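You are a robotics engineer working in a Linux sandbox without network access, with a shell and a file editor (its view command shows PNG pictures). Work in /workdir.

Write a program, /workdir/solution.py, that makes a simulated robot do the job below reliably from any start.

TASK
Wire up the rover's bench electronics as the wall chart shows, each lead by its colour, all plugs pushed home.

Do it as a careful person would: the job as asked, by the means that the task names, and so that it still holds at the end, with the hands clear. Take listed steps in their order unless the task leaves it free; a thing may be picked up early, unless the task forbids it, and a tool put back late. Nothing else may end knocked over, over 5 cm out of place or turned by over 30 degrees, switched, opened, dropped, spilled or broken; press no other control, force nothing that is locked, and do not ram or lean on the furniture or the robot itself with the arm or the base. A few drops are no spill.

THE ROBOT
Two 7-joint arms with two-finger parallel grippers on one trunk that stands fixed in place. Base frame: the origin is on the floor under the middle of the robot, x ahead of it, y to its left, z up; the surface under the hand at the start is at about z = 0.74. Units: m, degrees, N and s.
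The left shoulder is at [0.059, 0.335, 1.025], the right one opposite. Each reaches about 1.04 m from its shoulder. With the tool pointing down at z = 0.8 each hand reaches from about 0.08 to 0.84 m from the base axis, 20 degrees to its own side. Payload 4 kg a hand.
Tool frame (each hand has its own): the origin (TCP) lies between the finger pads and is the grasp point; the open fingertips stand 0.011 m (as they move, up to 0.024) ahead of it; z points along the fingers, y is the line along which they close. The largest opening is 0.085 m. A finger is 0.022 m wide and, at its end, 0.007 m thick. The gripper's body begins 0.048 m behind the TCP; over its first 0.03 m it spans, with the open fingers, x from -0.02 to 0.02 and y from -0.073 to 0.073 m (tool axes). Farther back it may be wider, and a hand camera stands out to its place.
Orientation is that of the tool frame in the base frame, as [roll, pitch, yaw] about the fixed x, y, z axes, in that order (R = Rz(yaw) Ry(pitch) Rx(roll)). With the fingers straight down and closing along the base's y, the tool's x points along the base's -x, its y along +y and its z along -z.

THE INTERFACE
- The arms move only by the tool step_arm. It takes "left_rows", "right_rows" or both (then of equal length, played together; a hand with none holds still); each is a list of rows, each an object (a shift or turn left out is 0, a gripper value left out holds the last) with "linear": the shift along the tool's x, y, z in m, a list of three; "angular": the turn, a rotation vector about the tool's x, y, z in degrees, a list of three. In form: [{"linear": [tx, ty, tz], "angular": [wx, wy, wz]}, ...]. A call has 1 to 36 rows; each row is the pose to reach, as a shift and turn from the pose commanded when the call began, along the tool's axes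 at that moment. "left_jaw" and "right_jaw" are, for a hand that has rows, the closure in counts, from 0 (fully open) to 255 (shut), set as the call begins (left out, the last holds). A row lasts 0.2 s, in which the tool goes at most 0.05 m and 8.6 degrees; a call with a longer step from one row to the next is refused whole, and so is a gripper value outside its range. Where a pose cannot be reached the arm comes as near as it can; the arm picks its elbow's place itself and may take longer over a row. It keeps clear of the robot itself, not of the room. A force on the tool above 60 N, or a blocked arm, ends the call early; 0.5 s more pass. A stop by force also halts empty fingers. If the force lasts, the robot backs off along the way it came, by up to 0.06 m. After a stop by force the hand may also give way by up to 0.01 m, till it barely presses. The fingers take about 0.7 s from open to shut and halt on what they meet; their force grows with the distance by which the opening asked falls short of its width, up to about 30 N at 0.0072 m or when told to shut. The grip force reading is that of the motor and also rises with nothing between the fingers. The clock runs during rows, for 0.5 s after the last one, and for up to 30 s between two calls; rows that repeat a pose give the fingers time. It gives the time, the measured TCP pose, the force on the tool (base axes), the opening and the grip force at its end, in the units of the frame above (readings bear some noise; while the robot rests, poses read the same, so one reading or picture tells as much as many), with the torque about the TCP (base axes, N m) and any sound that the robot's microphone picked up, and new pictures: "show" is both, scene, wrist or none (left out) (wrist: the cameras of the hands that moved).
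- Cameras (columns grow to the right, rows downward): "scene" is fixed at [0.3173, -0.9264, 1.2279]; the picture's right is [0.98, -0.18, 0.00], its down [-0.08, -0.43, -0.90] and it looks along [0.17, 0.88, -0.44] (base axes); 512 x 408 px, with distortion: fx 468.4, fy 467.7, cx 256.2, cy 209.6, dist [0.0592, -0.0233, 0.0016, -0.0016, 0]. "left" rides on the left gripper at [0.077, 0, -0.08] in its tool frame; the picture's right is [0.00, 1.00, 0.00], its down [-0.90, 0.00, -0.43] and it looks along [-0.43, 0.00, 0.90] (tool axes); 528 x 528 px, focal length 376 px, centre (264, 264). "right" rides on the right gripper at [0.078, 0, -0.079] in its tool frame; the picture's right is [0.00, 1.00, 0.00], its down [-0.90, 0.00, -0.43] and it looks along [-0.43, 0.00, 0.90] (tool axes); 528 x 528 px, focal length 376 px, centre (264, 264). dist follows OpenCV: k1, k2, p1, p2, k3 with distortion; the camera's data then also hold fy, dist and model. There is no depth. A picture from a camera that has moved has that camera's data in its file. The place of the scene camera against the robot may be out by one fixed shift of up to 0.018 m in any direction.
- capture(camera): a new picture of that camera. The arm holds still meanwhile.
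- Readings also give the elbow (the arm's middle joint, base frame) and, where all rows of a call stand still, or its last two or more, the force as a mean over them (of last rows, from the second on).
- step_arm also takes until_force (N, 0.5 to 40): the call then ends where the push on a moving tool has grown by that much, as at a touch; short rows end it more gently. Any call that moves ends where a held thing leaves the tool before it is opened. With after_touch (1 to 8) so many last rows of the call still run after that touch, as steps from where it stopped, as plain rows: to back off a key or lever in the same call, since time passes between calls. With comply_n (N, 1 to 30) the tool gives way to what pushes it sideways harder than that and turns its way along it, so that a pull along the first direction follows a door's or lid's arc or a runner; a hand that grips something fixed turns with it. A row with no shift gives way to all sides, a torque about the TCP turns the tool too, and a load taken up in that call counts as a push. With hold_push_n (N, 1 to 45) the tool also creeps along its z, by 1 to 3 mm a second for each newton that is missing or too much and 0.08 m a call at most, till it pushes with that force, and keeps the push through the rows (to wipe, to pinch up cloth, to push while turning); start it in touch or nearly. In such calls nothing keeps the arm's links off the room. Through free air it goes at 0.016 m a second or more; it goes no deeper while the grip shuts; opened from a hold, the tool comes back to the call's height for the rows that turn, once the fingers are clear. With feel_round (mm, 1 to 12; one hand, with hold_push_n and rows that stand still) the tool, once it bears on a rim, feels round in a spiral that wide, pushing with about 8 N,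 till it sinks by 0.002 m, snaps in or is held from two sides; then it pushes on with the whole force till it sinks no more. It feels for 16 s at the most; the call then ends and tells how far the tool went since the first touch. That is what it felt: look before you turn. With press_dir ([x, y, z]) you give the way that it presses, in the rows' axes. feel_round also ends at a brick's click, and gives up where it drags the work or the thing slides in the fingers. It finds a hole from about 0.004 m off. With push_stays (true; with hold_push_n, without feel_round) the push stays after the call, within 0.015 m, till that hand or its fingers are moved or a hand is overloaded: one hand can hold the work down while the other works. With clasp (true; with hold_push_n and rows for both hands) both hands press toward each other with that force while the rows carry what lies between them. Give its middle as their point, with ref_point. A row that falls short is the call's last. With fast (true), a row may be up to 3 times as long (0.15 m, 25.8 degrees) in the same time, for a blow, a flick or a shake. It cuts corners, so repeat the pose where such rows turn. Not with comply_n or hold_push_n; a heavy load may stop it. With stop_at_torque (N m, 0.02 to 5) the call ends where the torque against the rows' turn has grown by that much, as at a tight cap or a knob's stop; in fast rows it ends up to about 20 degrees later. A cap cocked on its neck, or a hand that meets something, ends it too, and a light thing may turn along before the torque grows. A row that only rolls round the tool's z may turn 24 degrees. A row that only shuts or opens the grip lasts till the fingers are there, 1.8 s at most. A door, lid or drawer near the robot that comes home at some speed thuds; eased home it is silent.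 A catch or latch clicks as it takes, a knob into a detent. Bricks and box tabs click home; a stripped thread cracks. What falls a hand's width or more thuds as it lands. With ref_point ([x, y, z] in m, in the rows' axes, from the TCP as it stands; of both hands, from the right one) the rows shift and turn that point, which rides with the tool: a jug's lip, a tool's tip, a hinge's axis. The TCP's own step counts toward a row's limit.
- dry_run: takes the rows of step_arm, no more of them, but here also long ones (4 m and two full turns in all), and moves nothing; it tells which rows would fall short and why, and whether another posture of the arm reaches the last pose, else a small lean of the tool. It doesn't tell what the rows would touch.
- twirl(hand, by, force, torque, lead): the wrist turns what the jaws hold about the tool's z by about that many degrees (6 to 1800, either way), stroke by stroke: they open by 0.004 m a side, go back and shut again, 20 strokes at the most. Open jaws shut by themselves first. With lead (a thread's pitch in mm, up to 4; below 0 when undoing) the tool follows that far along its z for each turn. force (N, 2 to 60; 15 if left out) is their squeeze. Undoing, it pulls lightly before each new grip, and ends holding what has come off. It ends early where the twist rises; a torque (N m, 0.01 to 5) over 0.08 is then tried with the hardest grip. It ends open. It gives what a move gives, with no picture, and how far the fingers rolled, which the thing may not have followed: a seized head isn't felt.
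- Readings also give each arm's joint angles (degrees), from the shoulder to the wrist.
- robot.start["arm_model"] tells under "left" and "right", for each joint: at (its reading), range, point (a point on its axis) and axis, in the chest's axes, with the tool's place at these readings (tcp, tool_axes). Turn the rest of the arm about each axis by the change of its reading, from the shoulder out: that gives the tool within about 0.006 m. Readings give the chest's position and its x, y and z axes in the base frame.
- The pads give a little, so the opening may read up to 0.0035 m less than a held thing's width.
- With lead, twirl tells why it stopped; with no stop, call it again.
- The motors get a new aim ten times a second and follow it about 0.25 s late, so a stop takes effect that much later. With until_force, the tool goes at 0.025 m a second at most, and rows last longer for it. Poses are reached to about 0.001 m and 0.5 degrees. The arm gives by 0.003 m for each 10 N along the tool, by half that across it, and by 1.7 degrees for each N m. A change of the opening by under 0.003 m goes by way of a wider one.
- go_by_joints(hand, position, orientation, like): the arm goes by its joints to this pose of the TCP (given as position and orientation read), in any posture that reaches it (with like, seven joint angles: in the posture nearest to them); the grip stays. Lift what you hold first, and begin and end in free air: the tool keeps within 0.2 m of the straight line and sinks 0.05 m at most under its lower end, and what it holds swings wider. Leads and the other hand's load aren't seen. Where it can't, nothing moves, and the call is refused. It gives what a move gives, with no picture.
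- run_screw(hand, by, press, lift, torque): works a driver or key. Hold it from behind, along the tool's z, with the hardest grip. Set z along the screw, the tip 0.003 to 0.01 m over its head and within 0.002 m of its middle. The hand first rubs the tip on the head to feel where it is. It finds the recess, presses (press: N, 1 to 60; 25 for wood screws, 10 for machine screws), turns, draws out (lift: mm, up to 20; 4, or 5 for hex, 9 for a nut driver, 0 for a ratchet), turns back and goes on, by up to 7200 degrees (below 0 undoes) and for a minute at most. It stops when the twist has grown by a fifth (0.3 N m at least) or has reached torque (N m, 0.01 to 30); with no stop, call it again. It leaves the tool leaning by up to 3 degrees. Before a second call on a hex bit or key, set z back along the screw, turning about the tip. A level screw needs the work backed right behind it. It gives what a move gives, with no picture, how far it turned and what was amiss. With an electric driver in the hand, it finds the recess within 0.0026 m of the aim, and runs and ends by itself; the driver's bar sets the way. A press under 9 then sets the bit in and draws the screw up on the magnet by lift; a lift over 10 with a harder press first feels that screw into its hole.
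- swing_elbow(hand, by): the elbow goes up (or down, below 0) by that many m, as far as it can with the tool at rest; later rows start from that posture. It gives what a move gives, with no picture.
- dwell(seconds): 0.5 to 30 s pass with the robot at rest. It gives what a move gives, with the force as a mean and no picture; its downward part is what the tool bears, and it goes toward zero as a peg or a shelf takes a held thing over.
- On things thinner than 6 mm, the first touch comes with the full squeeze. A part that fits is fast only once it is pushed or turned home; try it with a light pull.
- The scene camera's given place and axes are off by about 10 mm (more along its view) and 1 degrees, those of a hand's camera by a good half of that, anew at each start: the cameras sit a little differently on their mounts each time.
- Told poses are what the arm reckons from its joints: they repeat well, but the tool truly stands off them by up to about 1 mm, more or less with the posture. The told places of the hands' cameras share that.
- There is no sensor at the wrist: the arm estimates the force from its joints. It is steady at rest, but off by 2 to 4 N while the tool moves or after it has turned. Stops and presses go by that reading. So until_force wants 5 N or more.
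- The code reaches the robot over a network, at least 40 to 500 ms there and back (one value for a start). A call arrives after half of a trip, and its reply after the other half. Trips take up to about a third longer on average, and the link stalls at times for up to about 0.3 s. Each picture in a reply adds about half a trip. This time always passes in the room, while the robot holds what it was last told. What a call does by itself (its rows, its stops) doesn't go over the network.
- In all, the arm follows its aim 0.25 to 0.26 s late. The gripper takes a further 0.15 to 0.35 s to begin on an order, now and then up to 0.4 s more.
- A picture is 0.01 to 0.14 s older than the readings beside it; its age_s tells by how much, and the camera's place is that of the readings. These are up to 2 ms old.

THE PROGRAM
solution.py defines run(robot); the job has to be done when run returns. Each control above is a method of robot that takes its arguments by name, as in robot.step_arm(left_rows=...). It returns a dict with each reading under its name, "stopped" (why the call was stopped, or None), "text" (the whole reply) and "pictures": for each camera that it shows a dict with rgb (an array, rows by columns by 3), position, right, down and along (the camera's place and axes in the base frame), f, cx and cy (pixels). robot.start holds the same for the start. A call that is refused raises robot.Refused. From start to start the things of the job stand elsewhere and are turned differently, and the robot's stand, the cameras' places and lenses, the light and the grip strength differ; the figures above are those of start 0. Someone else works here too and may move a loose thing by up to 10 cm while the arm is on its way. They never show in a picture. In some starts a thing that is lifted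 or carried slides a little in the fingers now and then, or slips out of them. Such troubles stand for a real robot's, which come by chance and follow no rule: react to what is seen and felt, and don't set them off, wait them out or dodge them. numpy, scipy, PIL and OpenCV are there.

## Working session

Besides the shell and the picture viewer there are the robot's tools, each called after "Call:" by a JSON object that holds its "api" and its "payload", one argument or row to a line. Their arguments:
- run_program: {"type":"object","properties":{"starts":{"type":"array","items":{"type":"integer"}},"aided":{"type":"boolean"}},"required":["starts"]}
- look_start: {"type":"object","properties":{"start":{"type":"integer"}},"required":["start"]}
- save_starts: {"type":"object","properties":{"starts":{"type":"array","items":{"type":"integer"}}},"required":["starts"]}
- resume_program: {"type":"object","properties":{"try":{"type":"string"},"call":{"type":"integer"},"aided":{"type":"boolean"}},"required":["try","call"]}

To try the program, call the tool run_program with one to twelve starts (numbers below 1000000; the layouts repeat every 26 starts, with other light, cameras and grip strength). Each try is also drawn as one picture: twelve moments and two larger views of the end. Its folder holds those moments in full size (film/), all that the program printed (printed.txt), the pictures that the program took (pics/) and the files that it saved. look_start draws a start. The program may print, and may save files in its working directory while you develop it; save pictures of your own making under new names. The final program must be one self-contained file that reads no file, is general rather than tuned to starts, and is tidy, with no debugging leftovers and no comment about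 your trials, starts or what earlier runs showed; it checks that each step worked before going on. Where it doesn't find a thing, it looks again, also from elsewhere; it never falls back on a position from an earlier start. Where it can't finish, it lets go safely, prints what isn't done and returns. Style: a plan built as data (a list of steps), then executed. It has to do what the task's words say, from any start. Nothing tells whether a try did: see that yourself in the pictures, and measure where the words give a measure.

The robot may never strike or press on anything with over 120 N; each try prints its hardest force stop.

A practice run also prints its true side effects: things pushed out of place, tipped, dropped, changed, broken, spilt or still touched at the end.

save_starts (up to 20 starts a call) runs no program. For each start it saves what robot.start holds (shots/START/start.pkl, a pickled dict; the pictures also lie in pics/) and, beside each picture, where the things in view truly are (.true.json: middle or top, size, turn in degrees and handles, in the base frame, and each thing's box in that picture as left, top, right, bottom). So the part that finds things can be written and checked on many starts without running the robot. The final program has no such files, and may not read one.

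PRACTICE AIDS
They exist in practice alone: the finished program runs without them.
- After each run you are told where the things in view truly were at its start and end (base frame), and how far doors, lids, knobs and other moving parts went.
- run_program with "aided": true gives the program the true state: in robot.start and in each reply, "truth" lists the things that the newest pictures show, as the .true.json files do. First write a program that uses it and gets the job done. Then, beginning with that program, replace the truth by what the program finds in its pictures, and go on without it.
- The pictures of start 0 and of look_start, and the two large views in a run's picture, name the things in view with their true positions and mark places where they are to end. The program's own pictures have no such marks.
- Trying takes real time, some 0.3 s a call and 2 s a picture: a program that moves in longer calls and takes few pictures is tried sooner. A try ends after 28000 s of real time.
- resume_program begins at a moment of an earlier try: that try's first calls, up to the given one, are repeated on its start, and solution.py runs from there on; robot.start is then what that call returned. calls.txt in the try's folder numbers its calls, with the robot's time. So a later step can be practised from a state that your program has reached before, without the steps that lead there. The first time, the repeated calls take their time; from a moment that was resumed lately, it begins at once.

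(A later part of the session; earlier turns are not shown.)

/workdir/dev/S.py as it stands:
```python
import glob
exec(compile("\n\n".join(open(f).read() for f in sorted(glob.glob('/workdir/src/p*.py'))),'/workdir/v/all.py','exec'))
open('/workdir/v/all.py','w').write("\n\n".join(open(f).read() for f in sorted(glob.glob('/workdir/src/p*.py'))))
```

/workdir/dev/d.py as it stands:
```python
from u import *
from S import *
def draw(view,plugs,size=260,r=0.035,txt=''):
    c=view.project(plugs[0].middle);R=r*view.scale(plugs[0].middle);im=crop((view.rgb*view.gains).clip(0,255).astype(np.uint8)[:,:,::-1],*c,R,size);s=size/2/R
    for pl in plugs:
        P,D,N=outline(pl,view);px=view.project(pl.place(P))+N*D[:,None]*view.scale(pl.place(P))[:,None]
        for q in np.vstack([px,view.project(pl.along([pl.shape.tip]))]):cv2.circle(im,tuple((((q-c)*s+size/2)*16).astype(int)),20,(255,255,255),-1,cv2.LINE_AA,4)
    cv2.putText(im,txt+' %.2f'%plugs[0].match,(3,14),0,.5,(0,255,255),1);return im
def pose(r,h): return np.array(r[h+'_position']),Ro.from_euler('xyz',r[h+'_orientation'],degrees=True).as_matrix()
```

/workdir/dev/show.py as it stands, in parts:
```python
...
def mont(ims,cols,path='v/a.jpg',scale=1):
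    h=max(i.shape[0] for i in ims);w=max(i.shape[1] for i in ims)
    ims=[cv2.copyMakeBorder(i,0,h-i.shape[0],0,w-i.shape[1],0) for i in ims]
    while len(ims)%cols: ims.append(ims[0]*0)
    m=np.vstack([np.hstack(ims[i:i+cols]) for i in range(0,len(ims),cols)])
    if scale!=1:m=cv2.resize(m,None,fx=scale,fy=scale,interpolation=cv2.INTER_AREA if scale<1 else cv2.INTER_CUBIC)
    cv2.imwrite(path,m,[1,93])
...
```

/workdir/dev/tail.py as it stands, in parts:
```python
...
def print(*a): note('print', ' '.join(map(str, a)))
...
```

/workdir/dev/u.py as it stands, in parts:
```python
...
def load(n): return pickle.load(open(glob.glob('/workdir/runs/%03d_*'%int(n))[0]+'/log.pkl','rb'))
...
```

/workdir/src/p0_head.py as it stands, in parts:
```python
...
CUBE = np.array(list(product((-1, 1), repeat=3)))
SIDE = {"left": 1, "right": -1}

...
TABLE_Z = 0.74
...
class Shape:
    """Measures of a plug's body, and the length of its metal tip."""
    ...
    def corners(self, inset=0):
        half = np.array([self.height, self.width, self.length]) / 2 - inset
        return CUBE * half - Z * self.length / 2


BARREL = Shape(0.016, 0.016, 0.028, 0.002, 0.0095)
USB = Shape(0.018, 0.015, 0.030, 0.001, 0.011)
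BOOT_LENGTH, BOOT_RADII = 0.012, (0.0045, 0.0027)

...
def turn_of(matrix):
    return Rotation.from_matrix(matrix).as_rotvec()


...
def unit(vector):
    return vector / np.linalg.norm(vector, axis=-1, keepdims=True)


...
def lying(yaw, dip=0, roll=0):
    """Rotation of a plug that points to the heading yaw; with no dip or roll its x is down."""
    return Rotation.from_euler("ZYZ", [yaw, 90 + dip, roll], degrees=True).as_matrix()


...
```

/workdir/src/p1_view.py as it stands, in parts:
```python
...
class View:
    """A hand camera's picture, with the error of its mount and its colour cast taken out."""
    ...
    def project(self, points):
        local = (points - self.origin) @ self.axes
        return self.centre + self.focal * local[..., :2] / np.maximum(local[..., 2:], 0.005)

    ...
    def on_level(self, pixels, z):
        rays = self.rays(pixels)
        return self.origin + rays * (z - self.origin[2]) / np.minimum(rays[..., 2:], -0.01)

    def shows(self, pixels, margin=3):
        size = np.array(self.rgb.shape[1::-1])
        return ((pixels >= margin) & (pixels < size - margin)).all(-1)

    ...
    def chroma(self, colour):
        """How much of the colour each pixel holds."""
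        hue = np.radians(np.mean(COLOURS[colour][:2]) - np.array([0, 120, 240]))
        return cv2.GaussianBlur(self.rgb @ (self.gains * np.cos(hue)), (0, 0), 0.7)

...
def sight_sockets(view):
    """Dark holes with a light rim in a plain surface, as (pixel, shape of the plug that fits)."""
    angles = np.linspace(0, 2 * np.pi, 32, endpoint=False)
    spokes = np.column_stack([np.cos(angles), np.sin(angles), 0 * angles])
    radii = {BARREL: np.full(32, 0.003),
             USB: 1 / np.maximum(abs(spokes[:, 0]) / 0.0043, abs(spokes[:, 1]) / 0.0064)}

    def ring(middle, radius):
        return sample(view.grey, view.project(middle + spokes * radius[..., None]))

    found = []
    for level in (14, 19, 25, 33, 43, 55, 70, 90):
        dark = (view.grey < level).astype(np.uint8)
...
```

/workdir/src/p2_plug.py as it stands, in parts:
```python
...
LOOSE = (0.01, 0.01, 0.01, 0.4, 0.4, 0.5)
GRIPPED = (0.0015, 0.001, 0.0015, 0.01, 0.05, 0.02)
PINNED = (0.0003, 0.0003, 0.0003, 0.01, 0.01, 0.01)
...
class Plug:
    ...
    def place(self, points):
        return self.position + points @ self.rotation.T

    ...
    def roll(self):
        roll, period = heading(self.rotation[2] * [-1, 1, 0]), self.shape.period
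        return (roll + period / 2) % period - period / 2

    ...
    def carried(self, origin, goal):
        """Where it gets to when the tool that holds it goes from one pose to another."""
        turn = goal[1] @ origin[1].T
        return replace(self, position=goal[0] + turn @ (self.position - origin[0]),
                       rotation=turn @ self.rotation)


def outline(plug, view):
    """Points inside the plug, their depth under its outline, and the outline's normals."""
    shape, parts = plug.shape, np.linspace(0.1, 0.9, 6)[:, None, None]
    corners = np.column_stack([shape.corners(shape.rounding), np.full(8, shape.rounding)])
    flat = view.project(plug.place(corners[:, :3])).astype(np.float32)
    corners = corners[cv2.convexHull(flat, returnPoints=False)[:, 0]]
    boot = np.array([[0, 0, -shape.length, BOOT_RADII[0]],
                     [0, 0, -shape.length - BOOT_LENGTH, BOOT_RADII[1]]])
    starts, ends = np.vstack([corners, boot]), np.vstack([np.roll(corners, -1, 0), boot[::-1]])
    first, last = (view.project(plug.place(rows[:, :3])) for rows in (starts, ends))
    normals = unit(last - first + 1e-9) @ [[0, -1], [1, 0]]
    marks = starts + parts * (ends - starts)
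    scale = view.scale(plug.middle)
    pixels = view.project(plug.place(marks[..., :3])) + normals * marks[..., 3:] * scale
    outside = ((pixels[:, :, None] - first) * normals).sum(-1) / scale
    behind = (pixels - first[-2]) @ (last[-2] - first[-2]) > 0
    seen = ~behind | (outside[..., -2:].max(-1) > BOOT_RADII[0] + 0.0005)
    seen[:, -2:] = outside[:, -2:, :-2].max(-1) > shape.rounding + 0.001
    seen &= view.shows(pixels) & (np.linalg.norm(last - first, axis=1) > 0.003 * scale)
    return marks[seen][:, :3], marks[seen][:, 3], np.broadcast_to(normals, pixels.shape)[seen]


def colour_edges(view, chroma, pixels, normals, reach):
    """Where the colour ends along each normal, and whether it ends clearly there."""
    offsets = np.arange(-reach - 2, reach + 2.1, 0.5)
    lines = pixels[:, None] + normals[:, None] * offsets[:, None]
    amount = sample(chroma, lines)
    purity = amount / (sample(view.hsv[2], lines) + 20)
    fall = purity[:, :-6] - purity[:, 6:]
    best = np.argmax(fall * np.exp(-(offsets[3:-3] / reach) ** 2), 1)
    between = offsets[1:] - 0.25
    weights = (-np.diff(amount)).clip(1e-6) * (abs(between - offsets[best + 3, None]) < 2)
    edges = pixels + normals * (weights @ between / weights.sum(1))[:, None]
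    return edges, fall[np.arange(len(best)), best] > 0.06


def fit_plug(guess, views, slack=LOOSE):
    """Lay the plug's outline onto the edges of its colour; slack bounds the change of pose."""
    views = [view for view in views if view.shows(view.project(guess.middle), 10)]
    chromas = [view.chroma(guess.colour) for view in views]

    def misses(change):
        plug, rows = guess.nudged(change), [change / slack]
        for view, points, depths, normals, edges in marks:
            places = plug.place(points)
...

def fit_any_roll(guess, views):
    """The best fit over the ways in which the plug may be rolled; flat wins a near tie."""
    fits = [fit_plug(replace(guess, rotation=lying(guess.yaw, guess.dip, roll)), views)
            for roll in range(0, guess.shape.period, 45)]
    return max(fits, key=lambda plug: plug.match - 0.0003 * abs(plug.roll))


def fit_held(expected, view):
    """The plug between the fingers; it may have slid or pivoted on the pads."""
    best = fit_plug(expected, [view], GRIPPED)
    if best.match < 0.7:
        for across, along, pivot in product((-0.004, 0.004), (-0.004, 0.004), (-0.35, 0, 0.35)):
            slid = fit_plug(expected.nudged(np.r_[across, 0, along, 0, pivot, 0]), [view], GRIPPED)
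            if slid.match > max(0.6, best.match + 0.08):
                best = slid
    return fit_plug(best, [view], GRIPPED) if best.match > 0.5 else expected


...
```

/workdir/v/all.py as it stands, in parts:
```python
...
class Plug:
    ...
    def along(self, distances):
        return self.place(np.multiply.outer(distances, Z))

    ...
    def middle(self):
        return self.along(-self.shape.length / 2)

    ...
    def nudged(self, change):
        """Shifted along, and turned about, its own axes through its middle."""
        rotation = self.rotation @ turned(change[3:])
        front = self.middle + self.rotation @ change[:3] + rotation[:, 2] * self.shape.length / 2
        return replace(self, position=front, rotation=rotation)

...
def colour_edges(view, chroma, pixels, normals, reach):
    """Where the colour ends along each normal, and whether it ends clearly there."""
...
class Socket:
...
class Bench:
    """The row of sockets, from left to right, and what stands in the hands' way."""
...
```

```bash
cd /workdir; cat >> dev/d.py <<'E'
class Run:
    def __init__(s,n,st):
        s.dir='/workdir/runs/%03d_start%d'%(int(n),int(st));s.__dict__.update(pickle.load(open(s.dir+'/log.pkl','rb')));s.st=int(st)
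    def pic(s,i):
        p=dict(s.pics[i]);p['rgb']=cv2.imdecode(np.frombuffer(p['rgb'],np.uint8),1);return p
    def view(s,i):
        p=s.pic(i);return View(p,*s.cal[p['camera']])
    def bench(s): return Bench([Socket(p,USB if u else BARREL,c) for p,u,c,f in s.sockets])
    def ev(s,k): return [e for e in s.log if e['kind']==k]
def runs(n): return [Run(n,st) for st in sorted(int(d.split('start')[1].split('/')[0]) for d in glob.glob('/workdir/runs/%03d_*/log.pkl'%int(n)))]
def P(d): return Plug(d['colour'],USB if d['usb'] else BARREL,d['position'],d['rotation'],d['match'])
E
cat > dev/ev.py <<'E'
from d import *
# ev.py run start [t0 t1] [calls]
r=Run(*sys.argv[1:3]);t0,t1=map(float,sys.argv[3:5]) if len(sys.argv)>4 else (0,1e9);full=len(sys.argv)>5
for e in r.log:
    if not t0<=e['clock']<=t1:continue
    if e['kind']=='call':
        a,q=e['args'],e['reply'];h=a.get('hand') or ('left' if 'left_rows' in a else 'right')
        if 'clock' not in q:
            if 'short' in q['text']:print('   dry',q['text'][:170])
        elif full or 'hold_push_n' in a or q.get('stopped') or q.get('heard'):
            print('%4.0f'%e['clock'],'#%d'%e['n'],e['text'][:4],h[0],np.round(q[h+'_position'],3),'w',q[h+'_width'],*(['F',np.round(q[h+'_force']).astype(int),'q',np.round(q[h+'_joint angles']).astype(int),'p%d'%(e['pic']-1)] if full else []),(q.get('stopped') or '').split('):')[-1].split(';')[0][:40],q.get('heard',''),*[v for k,v in q.items() if 'went' in k],*['SHORT' for k in q if 'out of reach' in k])
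    else:print('%4.0f'%e['clock'],e['kind'],e['text'],e.get('views',''))
E
cat > dev/pv.py <<'E'
from d import *
# pv.py run cols scale start:idx,idx ...
ims=[]
for a in sys.argv[4:]:
    st,ids=a.split(':');r=Run(sys.argv[1],st)
    for i in ids.split(','):
        z=i.endswith('z');i=int(i.rstrip('z'))
        pl=[P(p) for e in r.log if i in e.get('views',()) for p in e['plugs']]
        if z: im=draw(r.view(i),pl,528,txt=f'{st}:{i}')
        else:
            im=r.pic(i)['rgb'][:,:,::-1].copy();cv2.putText(im,f'{st}:{i}',(5,25),0,.8,(0,255,255),2)
            for p in pl:
                a,b=r.view(i).project(p.along([-.028,.01])).astype(int);cv2.arrowedLine(im,tuple(a),tuple(b),(255,255,255),1)
        ims.append(im)
mont(ims,int(sys.argv[2]),scale=float(sys.argv[3]))
E
./py dev/ev.py 11 1; ./py dev/ev.py 11 22
```

```text
  46 found purple [0.451 0.307 0.748] yaw 6 dip -1 roll -2 m 0.97; purple [0.441 0.386 0.749] yaw 7 dip 0 roll -0 m 0.94 [24, 25]
  46 move left purple [0.451 0.307 0.748] yaw 6 dip -1 roll -2 m 0.97 -> Socket [0.684 0.273 0.777] slant 20 yaw 0 spin -1 open 0.032 by swing_to 
  60 hover purple [0.451 0.307 0.748] yaw 6 dip 2 roll -1 m 0.90 cable False [27]
  70 held shift [ 0.4  1.  -0.1] turn [-0.6 -3.2 -0.5] m 0.78 [28]
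  73 held shift [ 1.2 -0.2  0.9] turn [ 0.2 -3.8  0.6] m 0.77 [29]
  74 #30 step l [0.663 0.273 0.797] w 0.016  it sank and bears again, or is held fro snap [-0.0006, 0.0003, -0.0068]
  92 found purple [0.506 0.309 0.751] yaw 142 dip -2 roll 1 m 0.90 [30, 31]
  92 move left purple [0.506 0.309 0.751] yaw 142 dip -2 roll 1 m 0.90 -> Socket [0.684 0.365 0.782] slant 20 yaw 20 spin -1 open 0.032 by swing_to 
 102 hover purple [0.506 0.31  0.75 ] yaw 142 dip 2 roll 0 m 0.76 cable False [33]
 110 held shift [3.2 0.8 4. ] turn [-0.4 -3.6 -0.3] m 0.81 [34]
 112 held shift [ 0.6 -0.   0.2] turn [ 0.3 -2.8  0.6] m 0.87 [35]
 113 #49 step l [0.664 0.357 0.803] w 0.016  it sank and bears again, or is held fro snap [-0.0004, -0.0003, -0.0059] SHORT
 140 found blue [ 0.477 -0.2    0.746] yaw 3 dip 4 roll 0 m 0.95; blue [ 0.469 -0.12   0.749] yaw 6 dip 4 roll 0 m 0.91 [36, 37]
 140 move right blue [ 0.477 -0.2    0.746] yaw 3 dip 4 roll 0 m 0.95 -> Socket [ 0.685 -0.346  0.785] slant 20 yaw 0 spin -1 open 0.032 by swing_to 
 154 hover blue [ 0.476 -0.198  0.748] yaw 4 dip 10 roll -4 m 0.72 cable False [39]
 165 held shift [ 0.8  0.9 -1.4] turn [ 0.3 -5.7 -0.8] m 0.82 [40]
 167 held shift [1.1 0.3 1.3] turn [ 0.1 -2.5  0.4] m 0.85 [41]
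 168 #69 step r [ 0.663 -0.346  0.804] w 0.018  it sank and bears again, or is held fro snap [-0.0014, 0.0, -0.0072]
 183 found blue [ 0.536 -0.239  0.752] yaw 124 dip -38 roll 88 m 0.89 [42, 43]
 183 move right blue [ 0.536 -0.239  0.752] yaw 124 dip -38 roll 0 m 0.89 -> Plug [ 0.494 -0.236  0.761] slant -20 yaw 0 spin 0 open 0.032 by swing_to 
 200 hover blue [ 0.534 -0.238  0.752] yaw 123 dip -51 roll 88 m 0.76 cable False [45]
 212 print plug in end 2 of the blue lead: a blue plug had to be laid down afresh 
 220 found blue [ 0.508 -0.252  0.751] yaw 154 dip 4 roll -36 m 0.97 [46, 47]
 220 move right blue [ 0.508 -0.252  0.751] yaw 154 dip 4 roll -36 m 0.97 -> Socket [ 0.685 -0.21   0.776] slant 20 yaw 0 spin 1 open 0.032 by follow 
 226 hover blue [ 0.508 -0.251  0.753] yaw 154 dip 6 roll -33 m 0.88 cable False [49]
 230 print plug in end 2 of the blue lead: the blue plug is not in the fingers 
 238 found blue [ 0.512 -0.249  0.748] yaw 147 dip -4 roll -1 m 0.91 [50, 51]
 238 move right blue [ 0.512 -0.249  0.748] yaw 147 dip -4 roll -1 m 0.91 -> Socket [ 0.685 -0.21   0.776] slant 20 yaw 0 spin -1 open 0.032 by swing_to 
 249 hover blue [ 0.511 -0.248  0.749] yaw 147 dip 3 roll 2 m 0.77 cable False [53]
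 256 held shift [2.3 1.4 3.7] turn [ 0.2 -1.7  0.2] m 0.91 [54]
 258 held shift [1.3 0.2 1.1] turn [-0.2 -2.1 -0.2] m 0.92 [55]
 259 #116 step r [ 0.662 -0.209  0.8  ] w 0.018  it sank and bears again, or is held fro snap [-0.0009, 0.0002, -0.0064]
 291 print Not done: plugs not home: orange, red, red, orange, yellow, yellow, green, green. 
  49 found yellow [ 0.587 -0.083  0.749] yaw 27 dip -2 roll -2 m 0.92; yellow [ 0.55  -0.013  0.75 ] yaw 28 dip -2 roll -1 m 0.88 [24, 25]
  49 move right yellow [ 0.587 -0.083  0.749] yaw 27 dip -2 roll -2 m 0.92 -> Socket [ 0.733 -0.107  0.778] slant 20 yaw 0 spin -1 open 0.032 by swing_to 
  67 hover yellow [ 0.587 -0.083  0.748] yaw 26 dip 4 roll -1 m 0.86 cable False [27]
  78 held shift [-2.1 -0.3  5.3] turn [ 0.1 24.4  0.7] m 0.75 [28]
  80 held shift [0.6 0.3 1.2] turn [0.  0.4 0.8] m 0.78 [29]
  81 #32 step r [ 0.732 -0.108  0.81 ] w 0.0161   [0.0061, -0.0009, -0.0024]
  99 #33 step r [ 0.734 -0.108  0.808] w 0.0161  
 104 print plug in end 1 of the yellow lead: the right hand fell short 
 112 found yellow [ 0.574 -0.002  0.746] yaw 120 dip 6 roll 1 m 0.88 [30, 31]
 112 move right yellow [ 0.574 -0.002  0.746] yaw 120 dip 6 roll 1 m 0.88 -> Socket [ 0.733 -0.107  0.778] slant 20 yaw 0 spin -1 open 0.032 by swing_to 
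 120 hover yellow [ 0.574 -0.002  0.748] yaw 119 dip 2 roll 0 m 0.85 cable False [33]
 128 held shift [1.3 0.3 1.2] turn [ 0.2 -3.   0.3] m 0.83 [34]
 130 held shift [-0.1  0.5  0.9] turn [ 0.1 -2.9  0.5] m 0.73 [35]
 131 #51 step r [ 0.712 -0.107  0.8  ] w 0.0161  it sank and bears again, or is held fro snap [-0.0006, 0.0004, -0.0066]
 144 found yellow [ 0.683 -0.067  0.753] yaw 149 dip -10 roll 1 m 0.74 [36, 37]
 144 print plug in end 2 of the yellow lead: no yellow plug can be gripped where it lies 
 148 found yellow [ 0.681 -0.066  0.756] yaw 149 dip 41 roll 6 m 0.88 [38, 39]
 148 print plug in end 2 of the yellow lead: no yellow plug can be gripped where it lies 
 152 found yellow [ 0.681 -0.067  0.758] yaw 150 dip 41 roll 9 m 0.93 [40, 41]
 152 print plug in end 2 of the yellow lead: no yellow plug can be gripped where it lies 
 157 found yellow [ 0.681 -0.066  0.756] yaw 149 dip 41 roll 6 m 0.90 [42, 43]
 157 print plug in end 2 of the yellow lead: no yellow plug can be gripped where it lies 
 170 found purple [0.614 0.333 0.75 ] yaw 11 dip -5 roll 6 m 0.94; purple [0.631 0.255 0.75 ] yaw 13 dip -1 roll 2 m 0.92 [44, 45]
 170 move left purple [0.631 0.255 0.75 ] yaw 13 dip -1 roll 2 m 0.92 -> Socket [0.734 0.323 0.777] slant 20 yaw 0 spin -1 open 0.032 by swing_to 
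 186 hover purple [0.631 0.255 0.749] yaw 12 dip 6 roll 0 m 0.85 cable False [47]
 197 held shift [ 4.3 -1.5  4.5] turn [  0.3 -18.6  -0.3] m 0.79 [48]
 208 print plug in end 1 of the purple lead: the purple plug did not go home 
 217 found purple [0.616 0.325 0.748] yaw 117 dip 4 roll -8 m 0.95; purple [0.628 0.264 0.753] yaw 76 dip -13 roll -8 m 0.95 [49, 50]
 217 move left purple [0.616 0.325 0.748] yaw 117 dip 4 roll -8 m 0.95 -> Socket [0.734 0.323 0.777] slant 20 yaw 0 spin -1 open 0.032 by swing_to 
 228 hover purple [0.616 0.325 0.748] yaw 119 dip -1 roll -2 m 0.86 cable False [52]
 237 held shift [ 3.2 -1.3  4.6] turn [ 1.  -4.7 -0.2] m 0.82 [53]
 240 held shift [0.4 0.1 0.1] turn [ 0.1 -1.  -0. ] m 0.77 [54]
 240 #100 step l [0.707 0.322 0.799] w 0.0161  it sank and bears again, or is held fro  [-0.003, -0.0013, -0.0057]
 251 #101 step l [0.706 0.322 0.798] w 0.0161  
 256 print plug in end 1 of the purple lead: the left hand fell short 
 264 found purple [0.67  0.335 0.756] yaw 128 dip 33 roll -1 m 0.96; purple [0.629 0.265 0.75 ] yaw -161 dip -3 roll -2 m 0.95 [55, 56]
 264 move left purple [0.629 0.265 0.75 ] yaw -161 dip -3 roll 0 m 0.95 -> Plug [0.543 0.525 0.753] slant 0 yaw 0 spin 0 open 0.032 by swing_to 
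 284 hover purple [0.629 0.265 0.75 ] yaw -162 dip -0 roll -1 m 0.90 cable False [58]
 296 print plug in end 1 of the purple lead: a purple plug had to be laid down afresh 
 305 found purple [0.555 0.533 0.752] yaw -172 dip 1 roll -24 m 0.96; purple [0.67  0.532 0.752] yaw 84 dip -0 roll -1 m 0.94 [59, 60]
 305 move left purple [0.555 0.533 0.752] yaw -172 dip 1 roll -24 m 0.96 -> Socket [0.734 0.323 0.777] slant 12 yaw 20 spin -1 open 0.032 by swing_to 
 317 hover purple [0.555 0.533 0.752] yaw -172 dip -2 roll -23 m 0.88 cable False [62]
 325 held shift [ 7.8 -0.9  5.7] turn [  0.4 -15.9  -0.3] m 0.78 [63]
 334 print plug in end 1 of the purple lead: the purple plug did not go home 
 342 found purple [0.555 0.534 0.75 ] yaw -172 dip 1 roll -1 m 0.96; purple [0.67  0.534 0.752] yaw 69 dip -2 roll 0 m 0.90 [64, 65]
 342 move left purple [0.555 0.534 0.75 ] yaw -172 dip 1 roll -1 m 0.96 -> Socket [0.734 0.323 0.777] slant 12 yaw 20 spin -1 open 0.032 by swing_to 
 348 hover purple [0.555 0.533 0.75 ] yaw -172 dip 3 roll 0 m 0.83 cable False [67]
 357 held shift [ 5.8 -1.3  6. ] turn [  0.8 -18.2  -0.4] m 0.74 [68]
 366 print plug in end 2 of the purple lead: the purple plug did not go home 
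 374 found purple [0.555 0.534 0.749] yaw -172 dip 2 roll -0 m 0.94 [69, 70]
 374 move left purple [0.555 0.534 0.749] yaw -172 dip 2 roll -0 m 0.94 -> Socket [0.734 0.323 0.777] slant 12 yaw 0 spin 1 open 0.032 by swing_to 
 391 hover purple [0.554 0.533 0.747] yaw -172 dip -5 roll 1 m 0.78 cable False [72]
 399 held shift [ 3.5 -1.2  4.6] turn [ 0.6 -2.1 -0.3] m 0.76 [73]
 401 held shift [ 0.9  0.2 -0.5] turn [ 0.2 -0.9 -0.3] m 0.75 [74]
 402 #174 step l [0.706 0.323 0.797] w 0.0161  it sank and bears again, or is held fro  [-0.0036, -0.0003, -0.0056]
 414 #175 step l [0.706 0.323 0.797] w 0.0161  the arm was blocked (hand on something  
 418 held shift [-0.4  0.2 -0.7] turn [-0.2 -0.  -0.2] m 0.77 [75]
 420 held shift [-0.  -0.7  0.9] turn [ 0.2 -0.9 -0.1] m 0.71 [76]
 421 #180 step l [0.706 0.322 0.797] w 0.0161  the arm was blocked (hand on something   [-0.0032, -0.0013, -0.0053]
 433 #181 step l [0.706 0.322 0.798] w 0.0161  the arm was blocked (hand on something  
 436 held shift [-1.   0.3  1.5] turn [ 0.3 -3.   0. ] m 0.79 [77]
 438 held shift [0.5 0.  0.3] turn [ 0.1 -1.2 -0. ] m 0.75 [78]
 440 #186 step l [0.706 0.323 0.8  ] w 0.0161  the arm was blocked (hand on something   [-0.0021, -0.0006, -0.0036]
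 444 #187 step l [0.706 0.323 0.801] w 0.0161  the arm was blocked (hand on something  
 456 print plug in end 2 of the purple lead: the purple plug did not go home 
 464 found purple [0.554 0.53  0.75 ] yaw -153 dip 3 roll -0 m 0.94; purple [0.673 0.531 0.752] yaw 69 dip 8 roll 0 m 0.89 [79, 80]
 464 move left purple [0.554 0.53  0.75 ] yaw -153 dip 3 roll -0 m 0.94 -> Socket [0.734 0.323 0.777] slant 20 yaw 40 spin -1 open 0.032 by swing_to 
 483 hover purple [0.554 0.53  0.75 ] yaw -153 dip 3 roll -2 m 0.88 cable False [82]
 492 held shift [ 6.4 -0.9  6.3] turn [  0.8 -17.3  -0. ] m 0.70 [83]
 495 held shift [ 0.9 -0.6  1.1] turn [-0.1  3.2  0.1] m 0.75 [84]
 496 #210 step l [0.71  0.305 0.799] w 0.0161  it sank and bears again, or is held fro  [-0.0035, -0.0015, -0.0051]
 512 #211 step l [0.71  0.304 0.798] w 0.0161  
 517 print plug in end 2 of the purple lead: the left hand fell short 
 527 found purple [0.708 0.512 0.75 ] yaw 68 dip 7 roll -6 m 0.94; purple [0.641 0.258 0.752] yaw -77 dip 21 roll 39 m 0.69 [85, 86]
 527 move left purple [0.641 0.258 0.752] yaw -77 dip 21 roll 39 m 0.69 -> Socket [0.734 0.323 0.777] slant 20 yaw -20 spin -1 open 0.032 by swing_to 
 541 print plug in end 2 of the purple lead: the purple plug is not where it was 
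 572 print Not done: plugs not home: purple, purple, orange, red, red, orange, yellow, blue, green, blue, green. 
```

```bash
cd /workdir; ./py dev/pv.py 11 4 0.75 1:27z,28z,39z,40z 22:27z,28z,48z,53z,63z,74z,83z,34z
```

```text
(no output)
```

View /workdir/v/a.jpg

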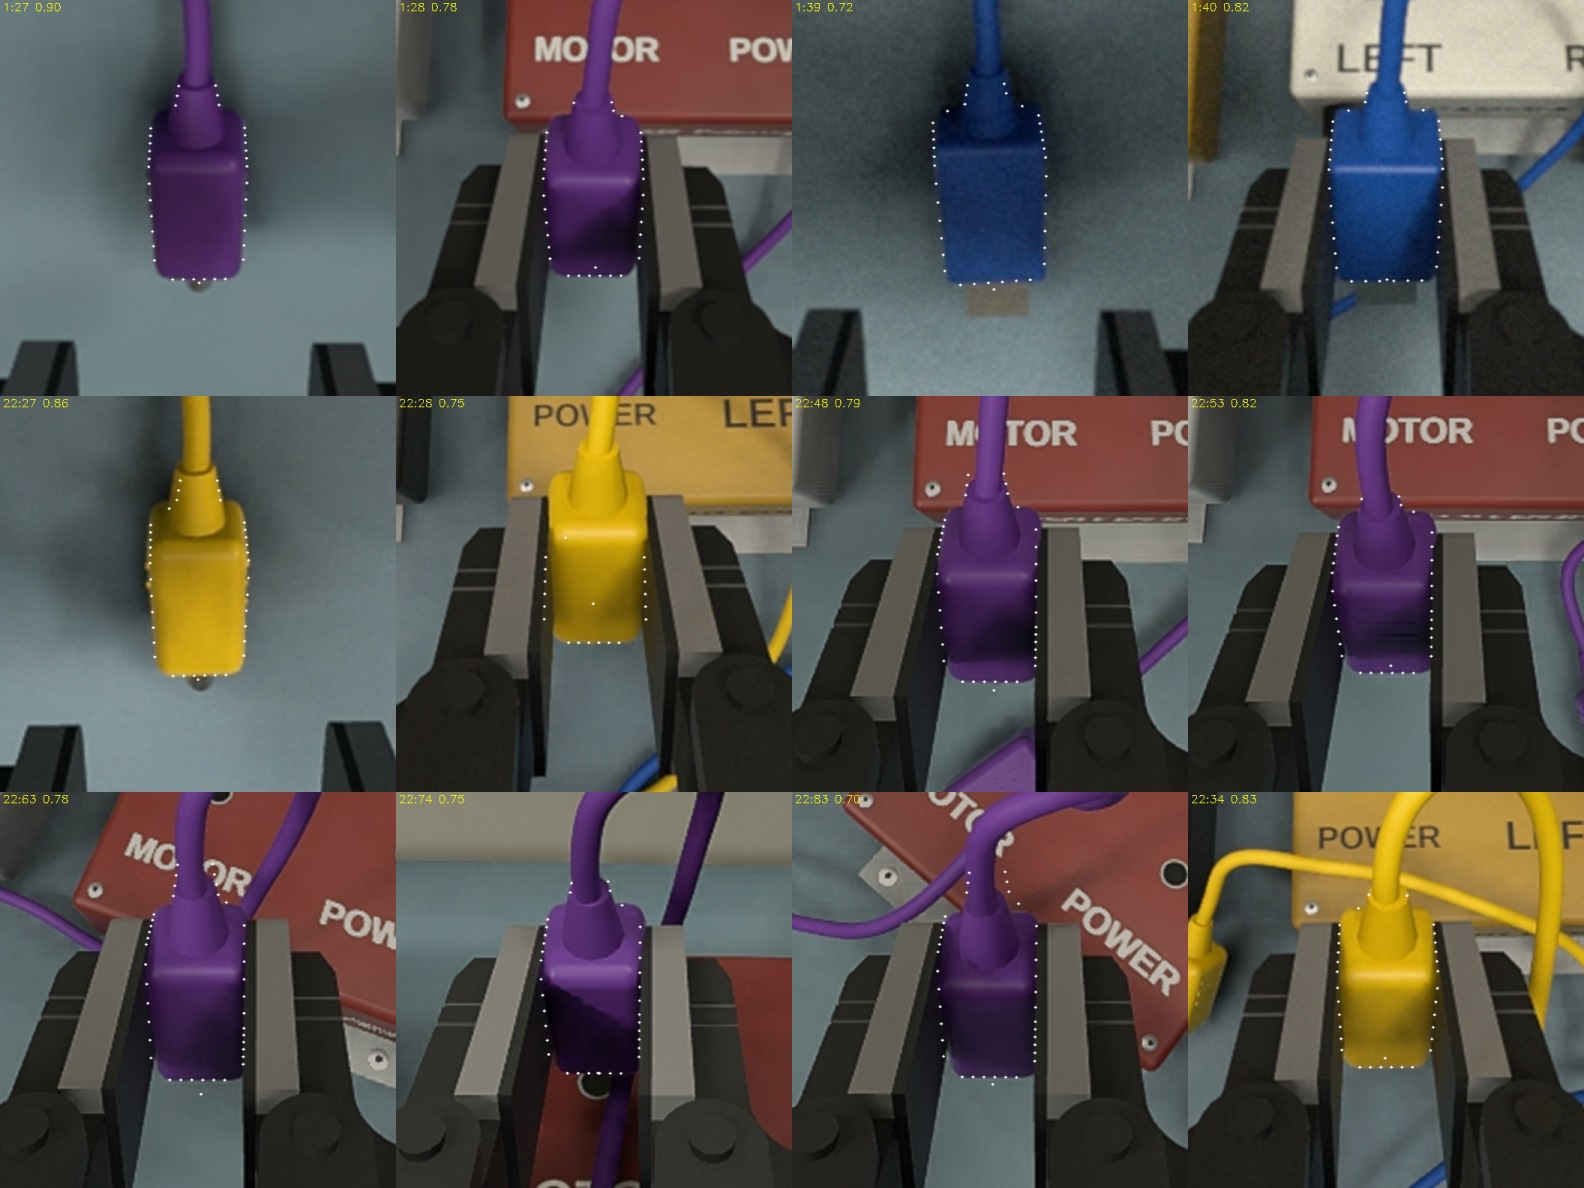

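```bash
cd /workdir; python3 - <<'E'
s=open('src/p2_plug.py').read()
a=s.index('def outline');b=s.index('def colour_edges')
s=s[:a]+'''def outline(plug, view):
    """Points inside the plug, their depth under its outline, and the outline's normals."""
    shape, scale = plug.shape, view.scale(plug.middle)

    def part(points, depth):
        """Marks along the outline of a convex part, and how far outside it a pixel lies."""
        flat = view.project(plug.place(points))
        ring = cv2.convexHull(flat.astype(np.float32), returnPoints=False)[:, 0]
        sides = flat[np.roll(ring, -1)] - flat[ring]
        normals = unit(sides) @ [[0, -1], [1, 0]]
        counts = (np.linalg.norm(sides, axis=1) / (0.0015 * scale)).astype(int)
        marks = np.vstack([np.linspace([*points[a], depth, *normal], [*points[b], depth, *normal], count)
                           for a, b, normal, count in zip(ring, np.roll(ring, -1), normals, counts)])
        return marks, lambda at: ((at[:, None] - flat[ring]) * normals).sum(-1).max(1) / scale - depth

    def cone(*rings):
        return np.vstack([radius * CIRCLE - (shape.length + back) * Z for back, radius in rings])

    body, off_body = part(shape.corners(shape.rounding), shape.rounding)
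    boot, off_boot = part(cone((0, BOOT_RADII[0]), (BOOT_LENGTH, BOOT_RADII[1])), 0)
    _, off_cable = part(cone((BOOT_LENGTH, 0.002), (BOOT_LENGTH + 0.015, 0.005)), 0)
    points, depths, normals = np.split(np.vstack([body, boot]), [3, 4], 1)
    pixels = view.project(plug.place(points)) + normals * depths * scale
    seen = np.r_[off_boot(pixels[:len(body)]), off_body(pixels[len(body):])] > 0.001
    seen &= (off_cable(pixels) > 0.0005) & view.shows(pixels)
    return points[seen], depths[seen, 0], normals[seen]


'''+s[b:]
open('src/p2_plug.py','w').write(s)
s=open('src/p0_head.py').read()
s=s.replace('SIDE = {','CIRCLE = np.array([(np.cos(a), np.sin(a), 0) for a in np.arange(32) * np.pi / 16])\nSIDE = {')
open('src/p0_head.py','w').write(s)
s=open('src/p1_view.py').read()
s=s.replace('''    angles = np.linspace(0, 2 * np.pi, 32, endpoint=False)
    spokes = np.column_stack([np.cos(angles), np.sin(angles), 0 * angles])
''','').replace('spokes','CIRCLE')
open('src/p1_view.py','w').write(s)
E
cat > dev/t9.py <<'E'
from d import *
import S
L=pickle.load(open(f'runs/010_start25/log.pkl','rb'))
M={'left': np.array([-0.0017,  0.0079, -0.006,  0.0076, -0.0016, 0.0002]), 'right': np.array([ 0.0036, -0.0014, -0.0013,  0.0033, -0.0024, -0.0095])}
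G={'left': np.array([0.9   , 0.9051, 0.9065]), 'right': np.array([1.0047, 1.0081, 1.0588])}
V={(i,h):View(L[i]['pictures'][h],M[h],G[h]) for i in range(13) for h in SIDE}
ims=[]
for col,h,keys in (('blue','right',[7,8,9,10,4,5]),('red','left',[7,5,6,8,9])):
    v=V[7,h];c=v.on_level(np.array([200,110] if col=='blue' else [165,70]),.748)
    q=min([q for q in L[0]['truth'] if q['name']==col+' plug'],key=lambda q:np.linalg.norm(c-q['centre']));print(q)
    R=lying(q['yaw']-90);p=Plug(col,USB if col=='blue' else BARREL,np.array(q['centre'])+R[:,2]*.0153,R)
    f=fit_plug(p,[V[k,h] for k in keys+[1,2]]);print(f.middle,f.yaw,f.dip,f.roll,f.match,p.middle)
    ims+=[draw(V[k,h],[f],400,.03) for k in keys[:4]]
mont(ims,4)
E
./py dev/t9.py
```

```text
{'name': 'blue plug', 'centre': [0.52, -0.213, 0.747], 'size': [0.018, 0.015, 0.053], 'yaw': 123.0, 'tilt': 90, 'foot_top_z': [0.74, 0.755]}
[ 0.5193 -0.2141  0.7471] 33.25528200789142 0.6001548045789554 -1.3265420171617706 0.8807059258670017 [ 0.5203 -0.2128  0.747 ]
{'name': 'red plug', 'centre': [0.5, 0.132, 0.748], 'size': [0.016, 0.016, 0.05], 'yaw': 98.0, 'tilt': 90, 'foot_top_z': [0.74, 0.756]}
[0.5009 0.1318 0.7481] 7.922491810287564 -0.3796595821174424 -1.2223493158211767 0.853931110811976 [0.5013 0.1322 0.748 ]
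```

View /workdir/v/a.jpg

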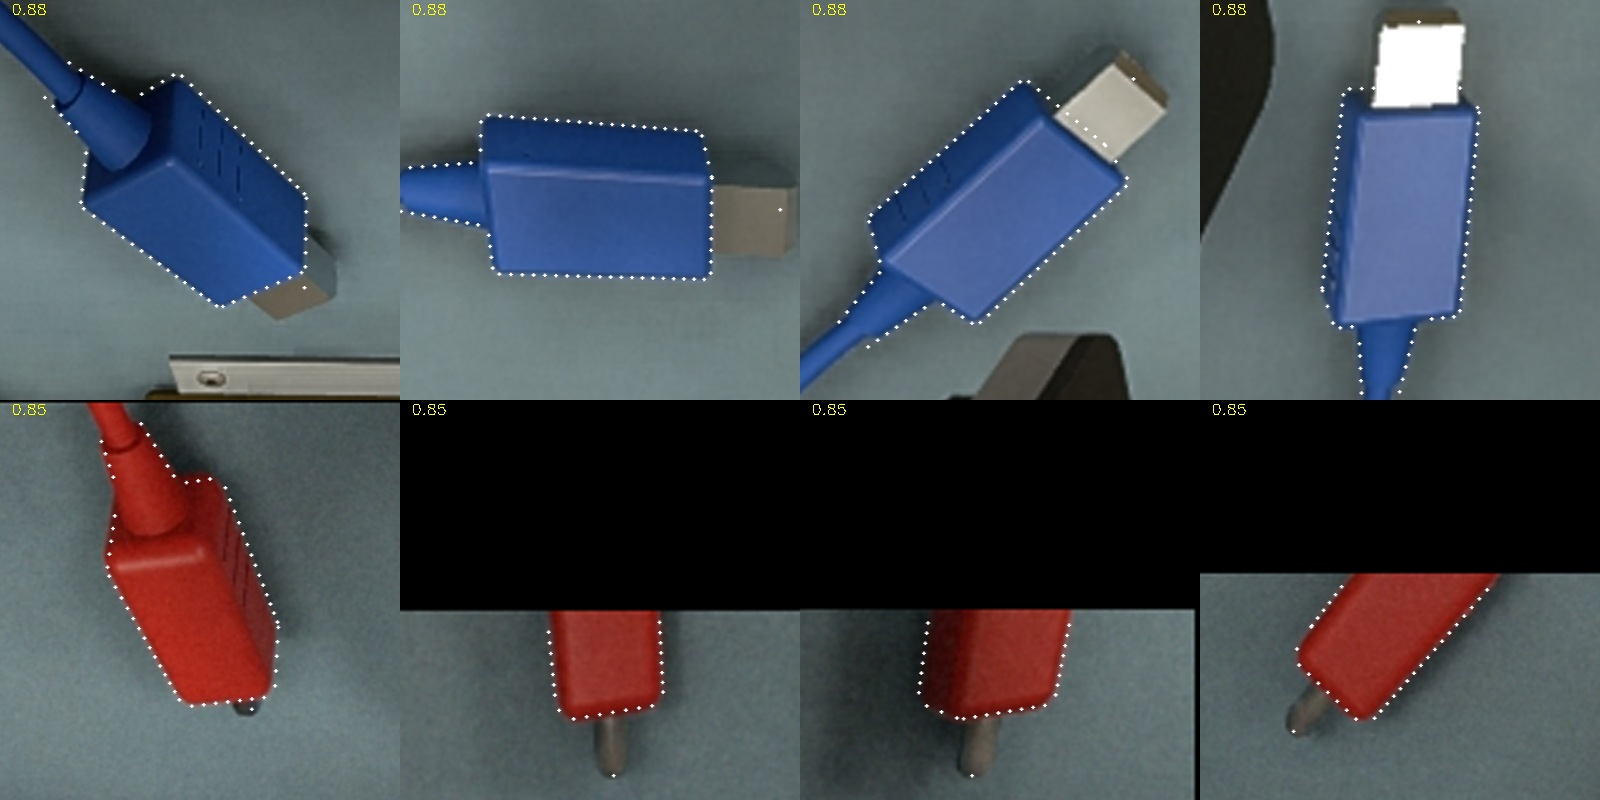

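```bash
cd /workdir; cat > dev/t10.py <<'E'
from d import *
import S
L=pickle.load(open(f'runs/010_start25/log.pkl','rb'))
M={'left': np.array([-0.0017,  0.0079, -0.006,  0.0076, -0.0016, 0.0002]), 'right': np.array([ 0.0036, -0.0014, -0.0013,  0.0033, -0.0024, -0.0095])}
G={'left': np.array([0.9   , 0.9051, 0.9065]), 'right': np.array([1.0047, 1.0081, 1.0588])}
V={(i,h):View(L[i]['pictures'][h],M[h],G[h]) for i in range(13) for h in SIDE}
sets=[]
for col,h,keys in (('blue','right',[7,8,9,4,5]),('red','left',[7,5,6,8,9])):
    v=V[7,h];c=v.on_level(np.array([200,110] if col=='blue' else [165,70]),.748)
    q=min([q for q in L[0]['truth'] if q['name']==col+' plug'],key=lambda q:np.linalg.norm(c-q['centre']))
    R=lying(q['yaw']-90);sets.append((Plug(col,USB if col=='blue' else BARREL,np.array(q['centre'])+R[:,2]*.0153,R),[V[k,h] for k in keys+[1,2]]))
for r in runs(11):
    for e in r.log:
        if e['kind']=='found':fv=e['views']
        if e['kind']=='hover' and e['clock']<260:
            i=e['views'][0];sets.append((P(e['plugs'][0]),[r.view(k) for k in range(fv[0],i+1)]))
S.BOOT_LENGTH=.0105
for p,vs in sets:
    p=fit_plug(p,vs);rows=[]
    for v in vs:
        if not v.shows(v.project(p.middle),-10):continue
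        Pn,D,N=outline(p,v);px=v.project(p.place(Pn))+N*D[:,None]*v.scale(p.middle)
        E,ok=colour_edges(v,v.chroma(p.colour),px,N,4);rows.append((v,Pn[ok],D[ok],N[ok],E[ok]))
    sh=p.shape
    def res(x):
        q=p.nudged(x[:6]*[1,1,1,50,50,50]);out=[x[6:12]/.002,x[12:]/.0004]
        for k,(v,Pn,D,N,E) in enumerate(rows):
            body=D>0;Q=Pn.copy();sg=np.sign(Pn+Z*sh.length/2)
            Q[body]+=sg[body]*(x[6:9]/2-x[9]);t=(-Pn[:,2]-sh.length)/.0105
            d=np.where(body,D+x[9],x[10]*(1-t)+x[11]*t);W=q.place(Q)+x[12+3*k:15+3*k]
            out.append(((v.project(W)-E)*N).sum(1)+d*v.scale(W))
        return np.concatenate(out)
    s=least_squares(res,np.zeros(12+3*len(rows)),loss='cauchy',x_scale=.001);q=p.nudged(s.x[:6]*[1,1,1,50,50,50])
    print(p.colour,((s.x[6:12]+[sh.height,sh.width,sh.length,sh.rounding,*BOOT_RADII])*1e3).round(1),q.middle[2].round(4),np.round([q.dip,q.roll],1),np.median(abs(s.fun)).round(2))
E
./py dev/t10.py
```

```text
blue [15.  18.1 30.1  1.6  4.9  2.7] 0.7475 [ 0.2 -1.1] 0.14
red [16.  15.7 29.1  2.2  5.2  3.1] 0.7483 [ 0.1 -1.1] 0.15
purple [15.7 15.7 28.6  2.1  5.2  3. ] 0.7483 [ 1.2 -2.8] 0.17
purple [15.5 15.2 28.3  2.2  4.9  2.8] 0.7499 [-1.4  0.9] 0.18
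blue [15.2 18.4 30.3  1.9  4.5  3. ] 0.7463 [ 1.2 -2.6] 0.23
blue [14.5 18.2 29.8  1.   4.3  2.6] 0.7526 [-46.1  87.2] 0.38
blue [15.  17.5 29.9  1.3  4.8  2.7] 0.7529 [  4.1 -33.8] 0.16
blue [15.4 17.7 28.8  1.3  4.8  2.8] 0.7488 [1.4 1.2] 0.2
yellow [15.6 16.2 29.3  2.1  5.2  3.3] 0.7477 [ 1.1 -1.3] 0.13
yellow [15.8 15.9 29.   2.   5.3  3. ] 0.7482 [-0.1  1. ] 0.2
purple [15.2 15.8 29.2  1.7  5.   3.1] 0.7473 [1.  1.5] 0.15
purple [16.1 15.6 29.2  2.9  5.   3. ] 0.7486 [-0.6 -1.9] 0.1
```

```bash
cd /workdir; python3 - <<'E'
s=open('src/p0_head.py').read()
s=s.replace('''BARREL = Shape(0.016, 0.016, 0.028, 0.002, 0.0095)
USB = Shape(0.018, 0.015, 0.030, 0.001, 0.011)
BOOT_LENGTH, BOOT_RADII = 0.012, (0.0045, 0.0027)''','''BARREL = Shape(0.0158, 0.0158, 0.0294, 0.0022, 0.0095)
USB = Shape(0.0179, 0.015, 0.030, 0.0015, 0.0125)
BOOT_LENGTH, BOOT_RADII = 0.01, (0.005, 0.003)''')
open('src/p0_head.py','w').write(s)
s=open('src/p2_plug.py').read()
a=s.index('def fit_any_roll');b=s.index('def fit_held')
s=s[:a]+'''def fit_loose(guess, views):
    """The best fit over the ways in which a plug may lie; flat on the mat wins a near tie."""
    fits = [fit_plug(replace(guess, rotation=lying(guess.yaw, guess.dip, roll)), views, LOOSE)
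            for roll in range(0, guess.shape.period, 45)]
    best = max(fits, key=lambda plug: plug.match - 0.0003 * abs(plug.roll))
    position = np.r_[best.position[:2], TABLE_Z + best.shape.height / 2]
    flat = fit_plug(replace(best, position=position, rotation=lying(best.yaw)), views, FLAT)
    return flat if flat.match > best.match - 0.04 else best


'''+s[b:]
s=s.replace("slack=LOOSE","slack").replace("GRIPPED = (0.0015, 0.001, 0.0015, 0.01, 0.05, 0.02)","FLAT = (0.0001, 0.01, 0.01, 0.4, 0.002, 0.002)\nGRIPPED = (0.0004, 0.001, 0.0004, 0.003, 0.012, 0.01)")
open('src/p2_plug.py','w').write(s)
E
sed -i 's/fit_any_roll/fit_loose/' src/*.py
cat > dev/t11.py <<'E'
from d import *
ims=[]
for r in runs(sys.argv[1]):
    for e in r.log:
        if e['kind']=='found':fv=e['views']
        if e['kind']=='hover':
            i=e['views'][0];p=fit_loose(P(e['plugs'][0]),[r.view(k) for k in range(fv[0],i+1)]);h=r.pics[i]['camera'];print(r.st,p.colour,p.middle,np.round([p.dip,p.roll,p.match],2))
        if e['kind']=='call' and 'clock' in e['reply']:
            last=e['reply']
            if 255 in e['args'].values():g=pose(last,h)
        if e['kind']=='held':
            q=replace(p,rotation=lying(p.yaw,p.dip));q=q.nudged(np.r_[0,(g[0]-q.middle)@g[1][:,1],0,0,0,0]).carried(g,pose(last,h));v=r.view(e['views'][0])
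            out=[]
            for k in (1,30):
                f=fit_plug(q,[v],np.array(GRIPPED)*[k,1,k,1,k,1]);out+=[((f.middle-q.middle)@q.rotation*1e3).round(1),np.degrees(turn_of(q.rotation.T@f.rotation))[1].round(1),round(f.match,2)]
                if k==1:ims.append(draw(v,[f],260,.022,str(e['views'][0])))
            print('   ',e['views'],*out)
mont(ims[:24],6)
E
./py dev/t11.py 11
```

```text
1 purple [0.4506 0.3069 0.7479] [ 0.01 -0.01  0.91]
    [28] [-0.   0.9  0.1] -0.1 0.79 [1.1 0.8 1.7] -2.2 0.86
    [29] [0.2 0.8 0. ] -0.3 0.69 [2.1 0.8 2.6] -4.5 0.83
1 purple [0.5061 0.3095 0.7497] [3.93 1.74 0.8 ]
    [34] [ 0.4  1.  -0. ] 0.1 0.63 [3.  0.7 4.3] -3.8 0.85
    [35] [ 0.5  1.1 -0.1] -0.1 0.62 [3.8 0.8 5. ] -5.7 0.9
1 blue [ 0.4763 -0.1983  0.7486] [ 8.21 -5.47  0.69]
    [40] [ 0.6  0.9 -0.3] 0.0 0.73 [ 1.1  1.  -1.4] -6.3 0.84
    [41] [ 0.6  1.3 -0.2] -0.0 0.65 [ 1.8  1.3 -0.3] -7.6 0.87
1 blue [ 0.5343 -0.2377  0.7514] [-50.58  87.3    0.75]
1 blue [ 0.508  -0.2512  0.7529] [  4.01 -33.46   0.92]
1 blue [ 0.5117 -0.2483  0.749 ] [3.05 1.71 0.81]
    [54] [0.4 1.5 0.2] 0.2 0.68 [3.1 1.4 4.3] -3.6 0.94
    [55] [ 0.6  1.7 -0. ] -0.0 0.58 [3.6 1.5 4.5] -4.3 0.92
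22 yellow [ 0.5861 -0.0835  0.7479] [ 0.01 -0.02  0.9 ]
    [28] [ 0.3  0.3 -0.2] -0.0 0.64 [ 0.9  0.4 -0.1] -2.9 0.73
    [29] [ 0.8  0.8 -0.5] 0.2 0.67 [ 1.2  0.8 -0.3] -1.3 0.71
22 yellow [ 0.5742 -0.0023  0.7479] [-0.   -0.01  0.91]
    [34] [0.2 0.3 0.2] 0.2 0.73 [1.5 0.3 2.4] -0.1 0.87
    [35] [-0.4  0.7  0.4] -0.2 0.57 [0.9 0.9 2.8] -1.8 0.73
22 purple [0.6303 0.2546 0.7479] [0.01 0.03 0.89]
    [48] [ 0.2 -0.5 -0.1] -0.2 0.67 [ 3.4 -1.3  3.8] -6.6 0.76
22 purple [0.6159 0.3251 0.7479] [-0.   -0.03  0.89]
    [53] [-0.1 -0.4  0.2] 0.0 0.66 [ 3.1 -1.3  5.6] -4.9 0.76
    [54] [ 0.1 -0.2  0. ] -0.2 0.64 [ 3.6 -1.1  5.9] -5.6 0.74
22 purple [0.6292 0.2646 0.7493] [ 1.64 -0.38  0.93]
22 purple [0.555  0.5329 0.7516] [  1.25 -24.91   0.88]
    [63] [ 1.4  0.6 -0.7] 0.3 0.53 [ 6.7 -0.7  6.1] -9.5 0.81
22 purple [0.5545 0.5332 0.7479] [-0.01  0.01  0.81]
    [68] [-0.2 -0.1  0.3] -0.3 0.59 [ 4.5 -1.2  6. ] -7.7 0.76
22 purple [0.5547 0.5335 0.7476] [-5.78 -5.72  0.8 ]
    [73] [ 0.3 -0.6  0. ] 0.2 0.46 [ 2.9 -1.   4.2] 1.8 0.76
    [74] [ 0.8 -0.3 -0.3] 0.4 0.35 [ 4.3 -0.9  4.4] 0.5 0.72
    [75] [ 0.9 -0.1 -0.3] 0.4 0.46 [ 3.3 -0.6  3. ] 1.9 0.78
    [76] [ 0.6 -0.7 -0.1] 0.3 0.38 [ 4.  -1.3  4.8] 0.3 0.7
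    [77] [-0.8 -0.9  0.7] -0.3 0.51 [ 3.5 -1.   6.8] -4.1 0.82
    [78] [-0.6 -0.9  0.5] -0.3 0.44 [ 4.1 -1.   7.5] -4.9 0.73
22 purple [0.5541 0.5297 0.7497] [2.62 0.07 0.91]
    [83] [ 0.8  0.7 -0.2] 0.5 0.47 [ 6.4 -0.9  8.7] -7.5 0.78
    [84] [ 1.  -0.  -0.3] 0.5 0.42 [ 6.9 -1.5  8.9] -8.5 0.77
```

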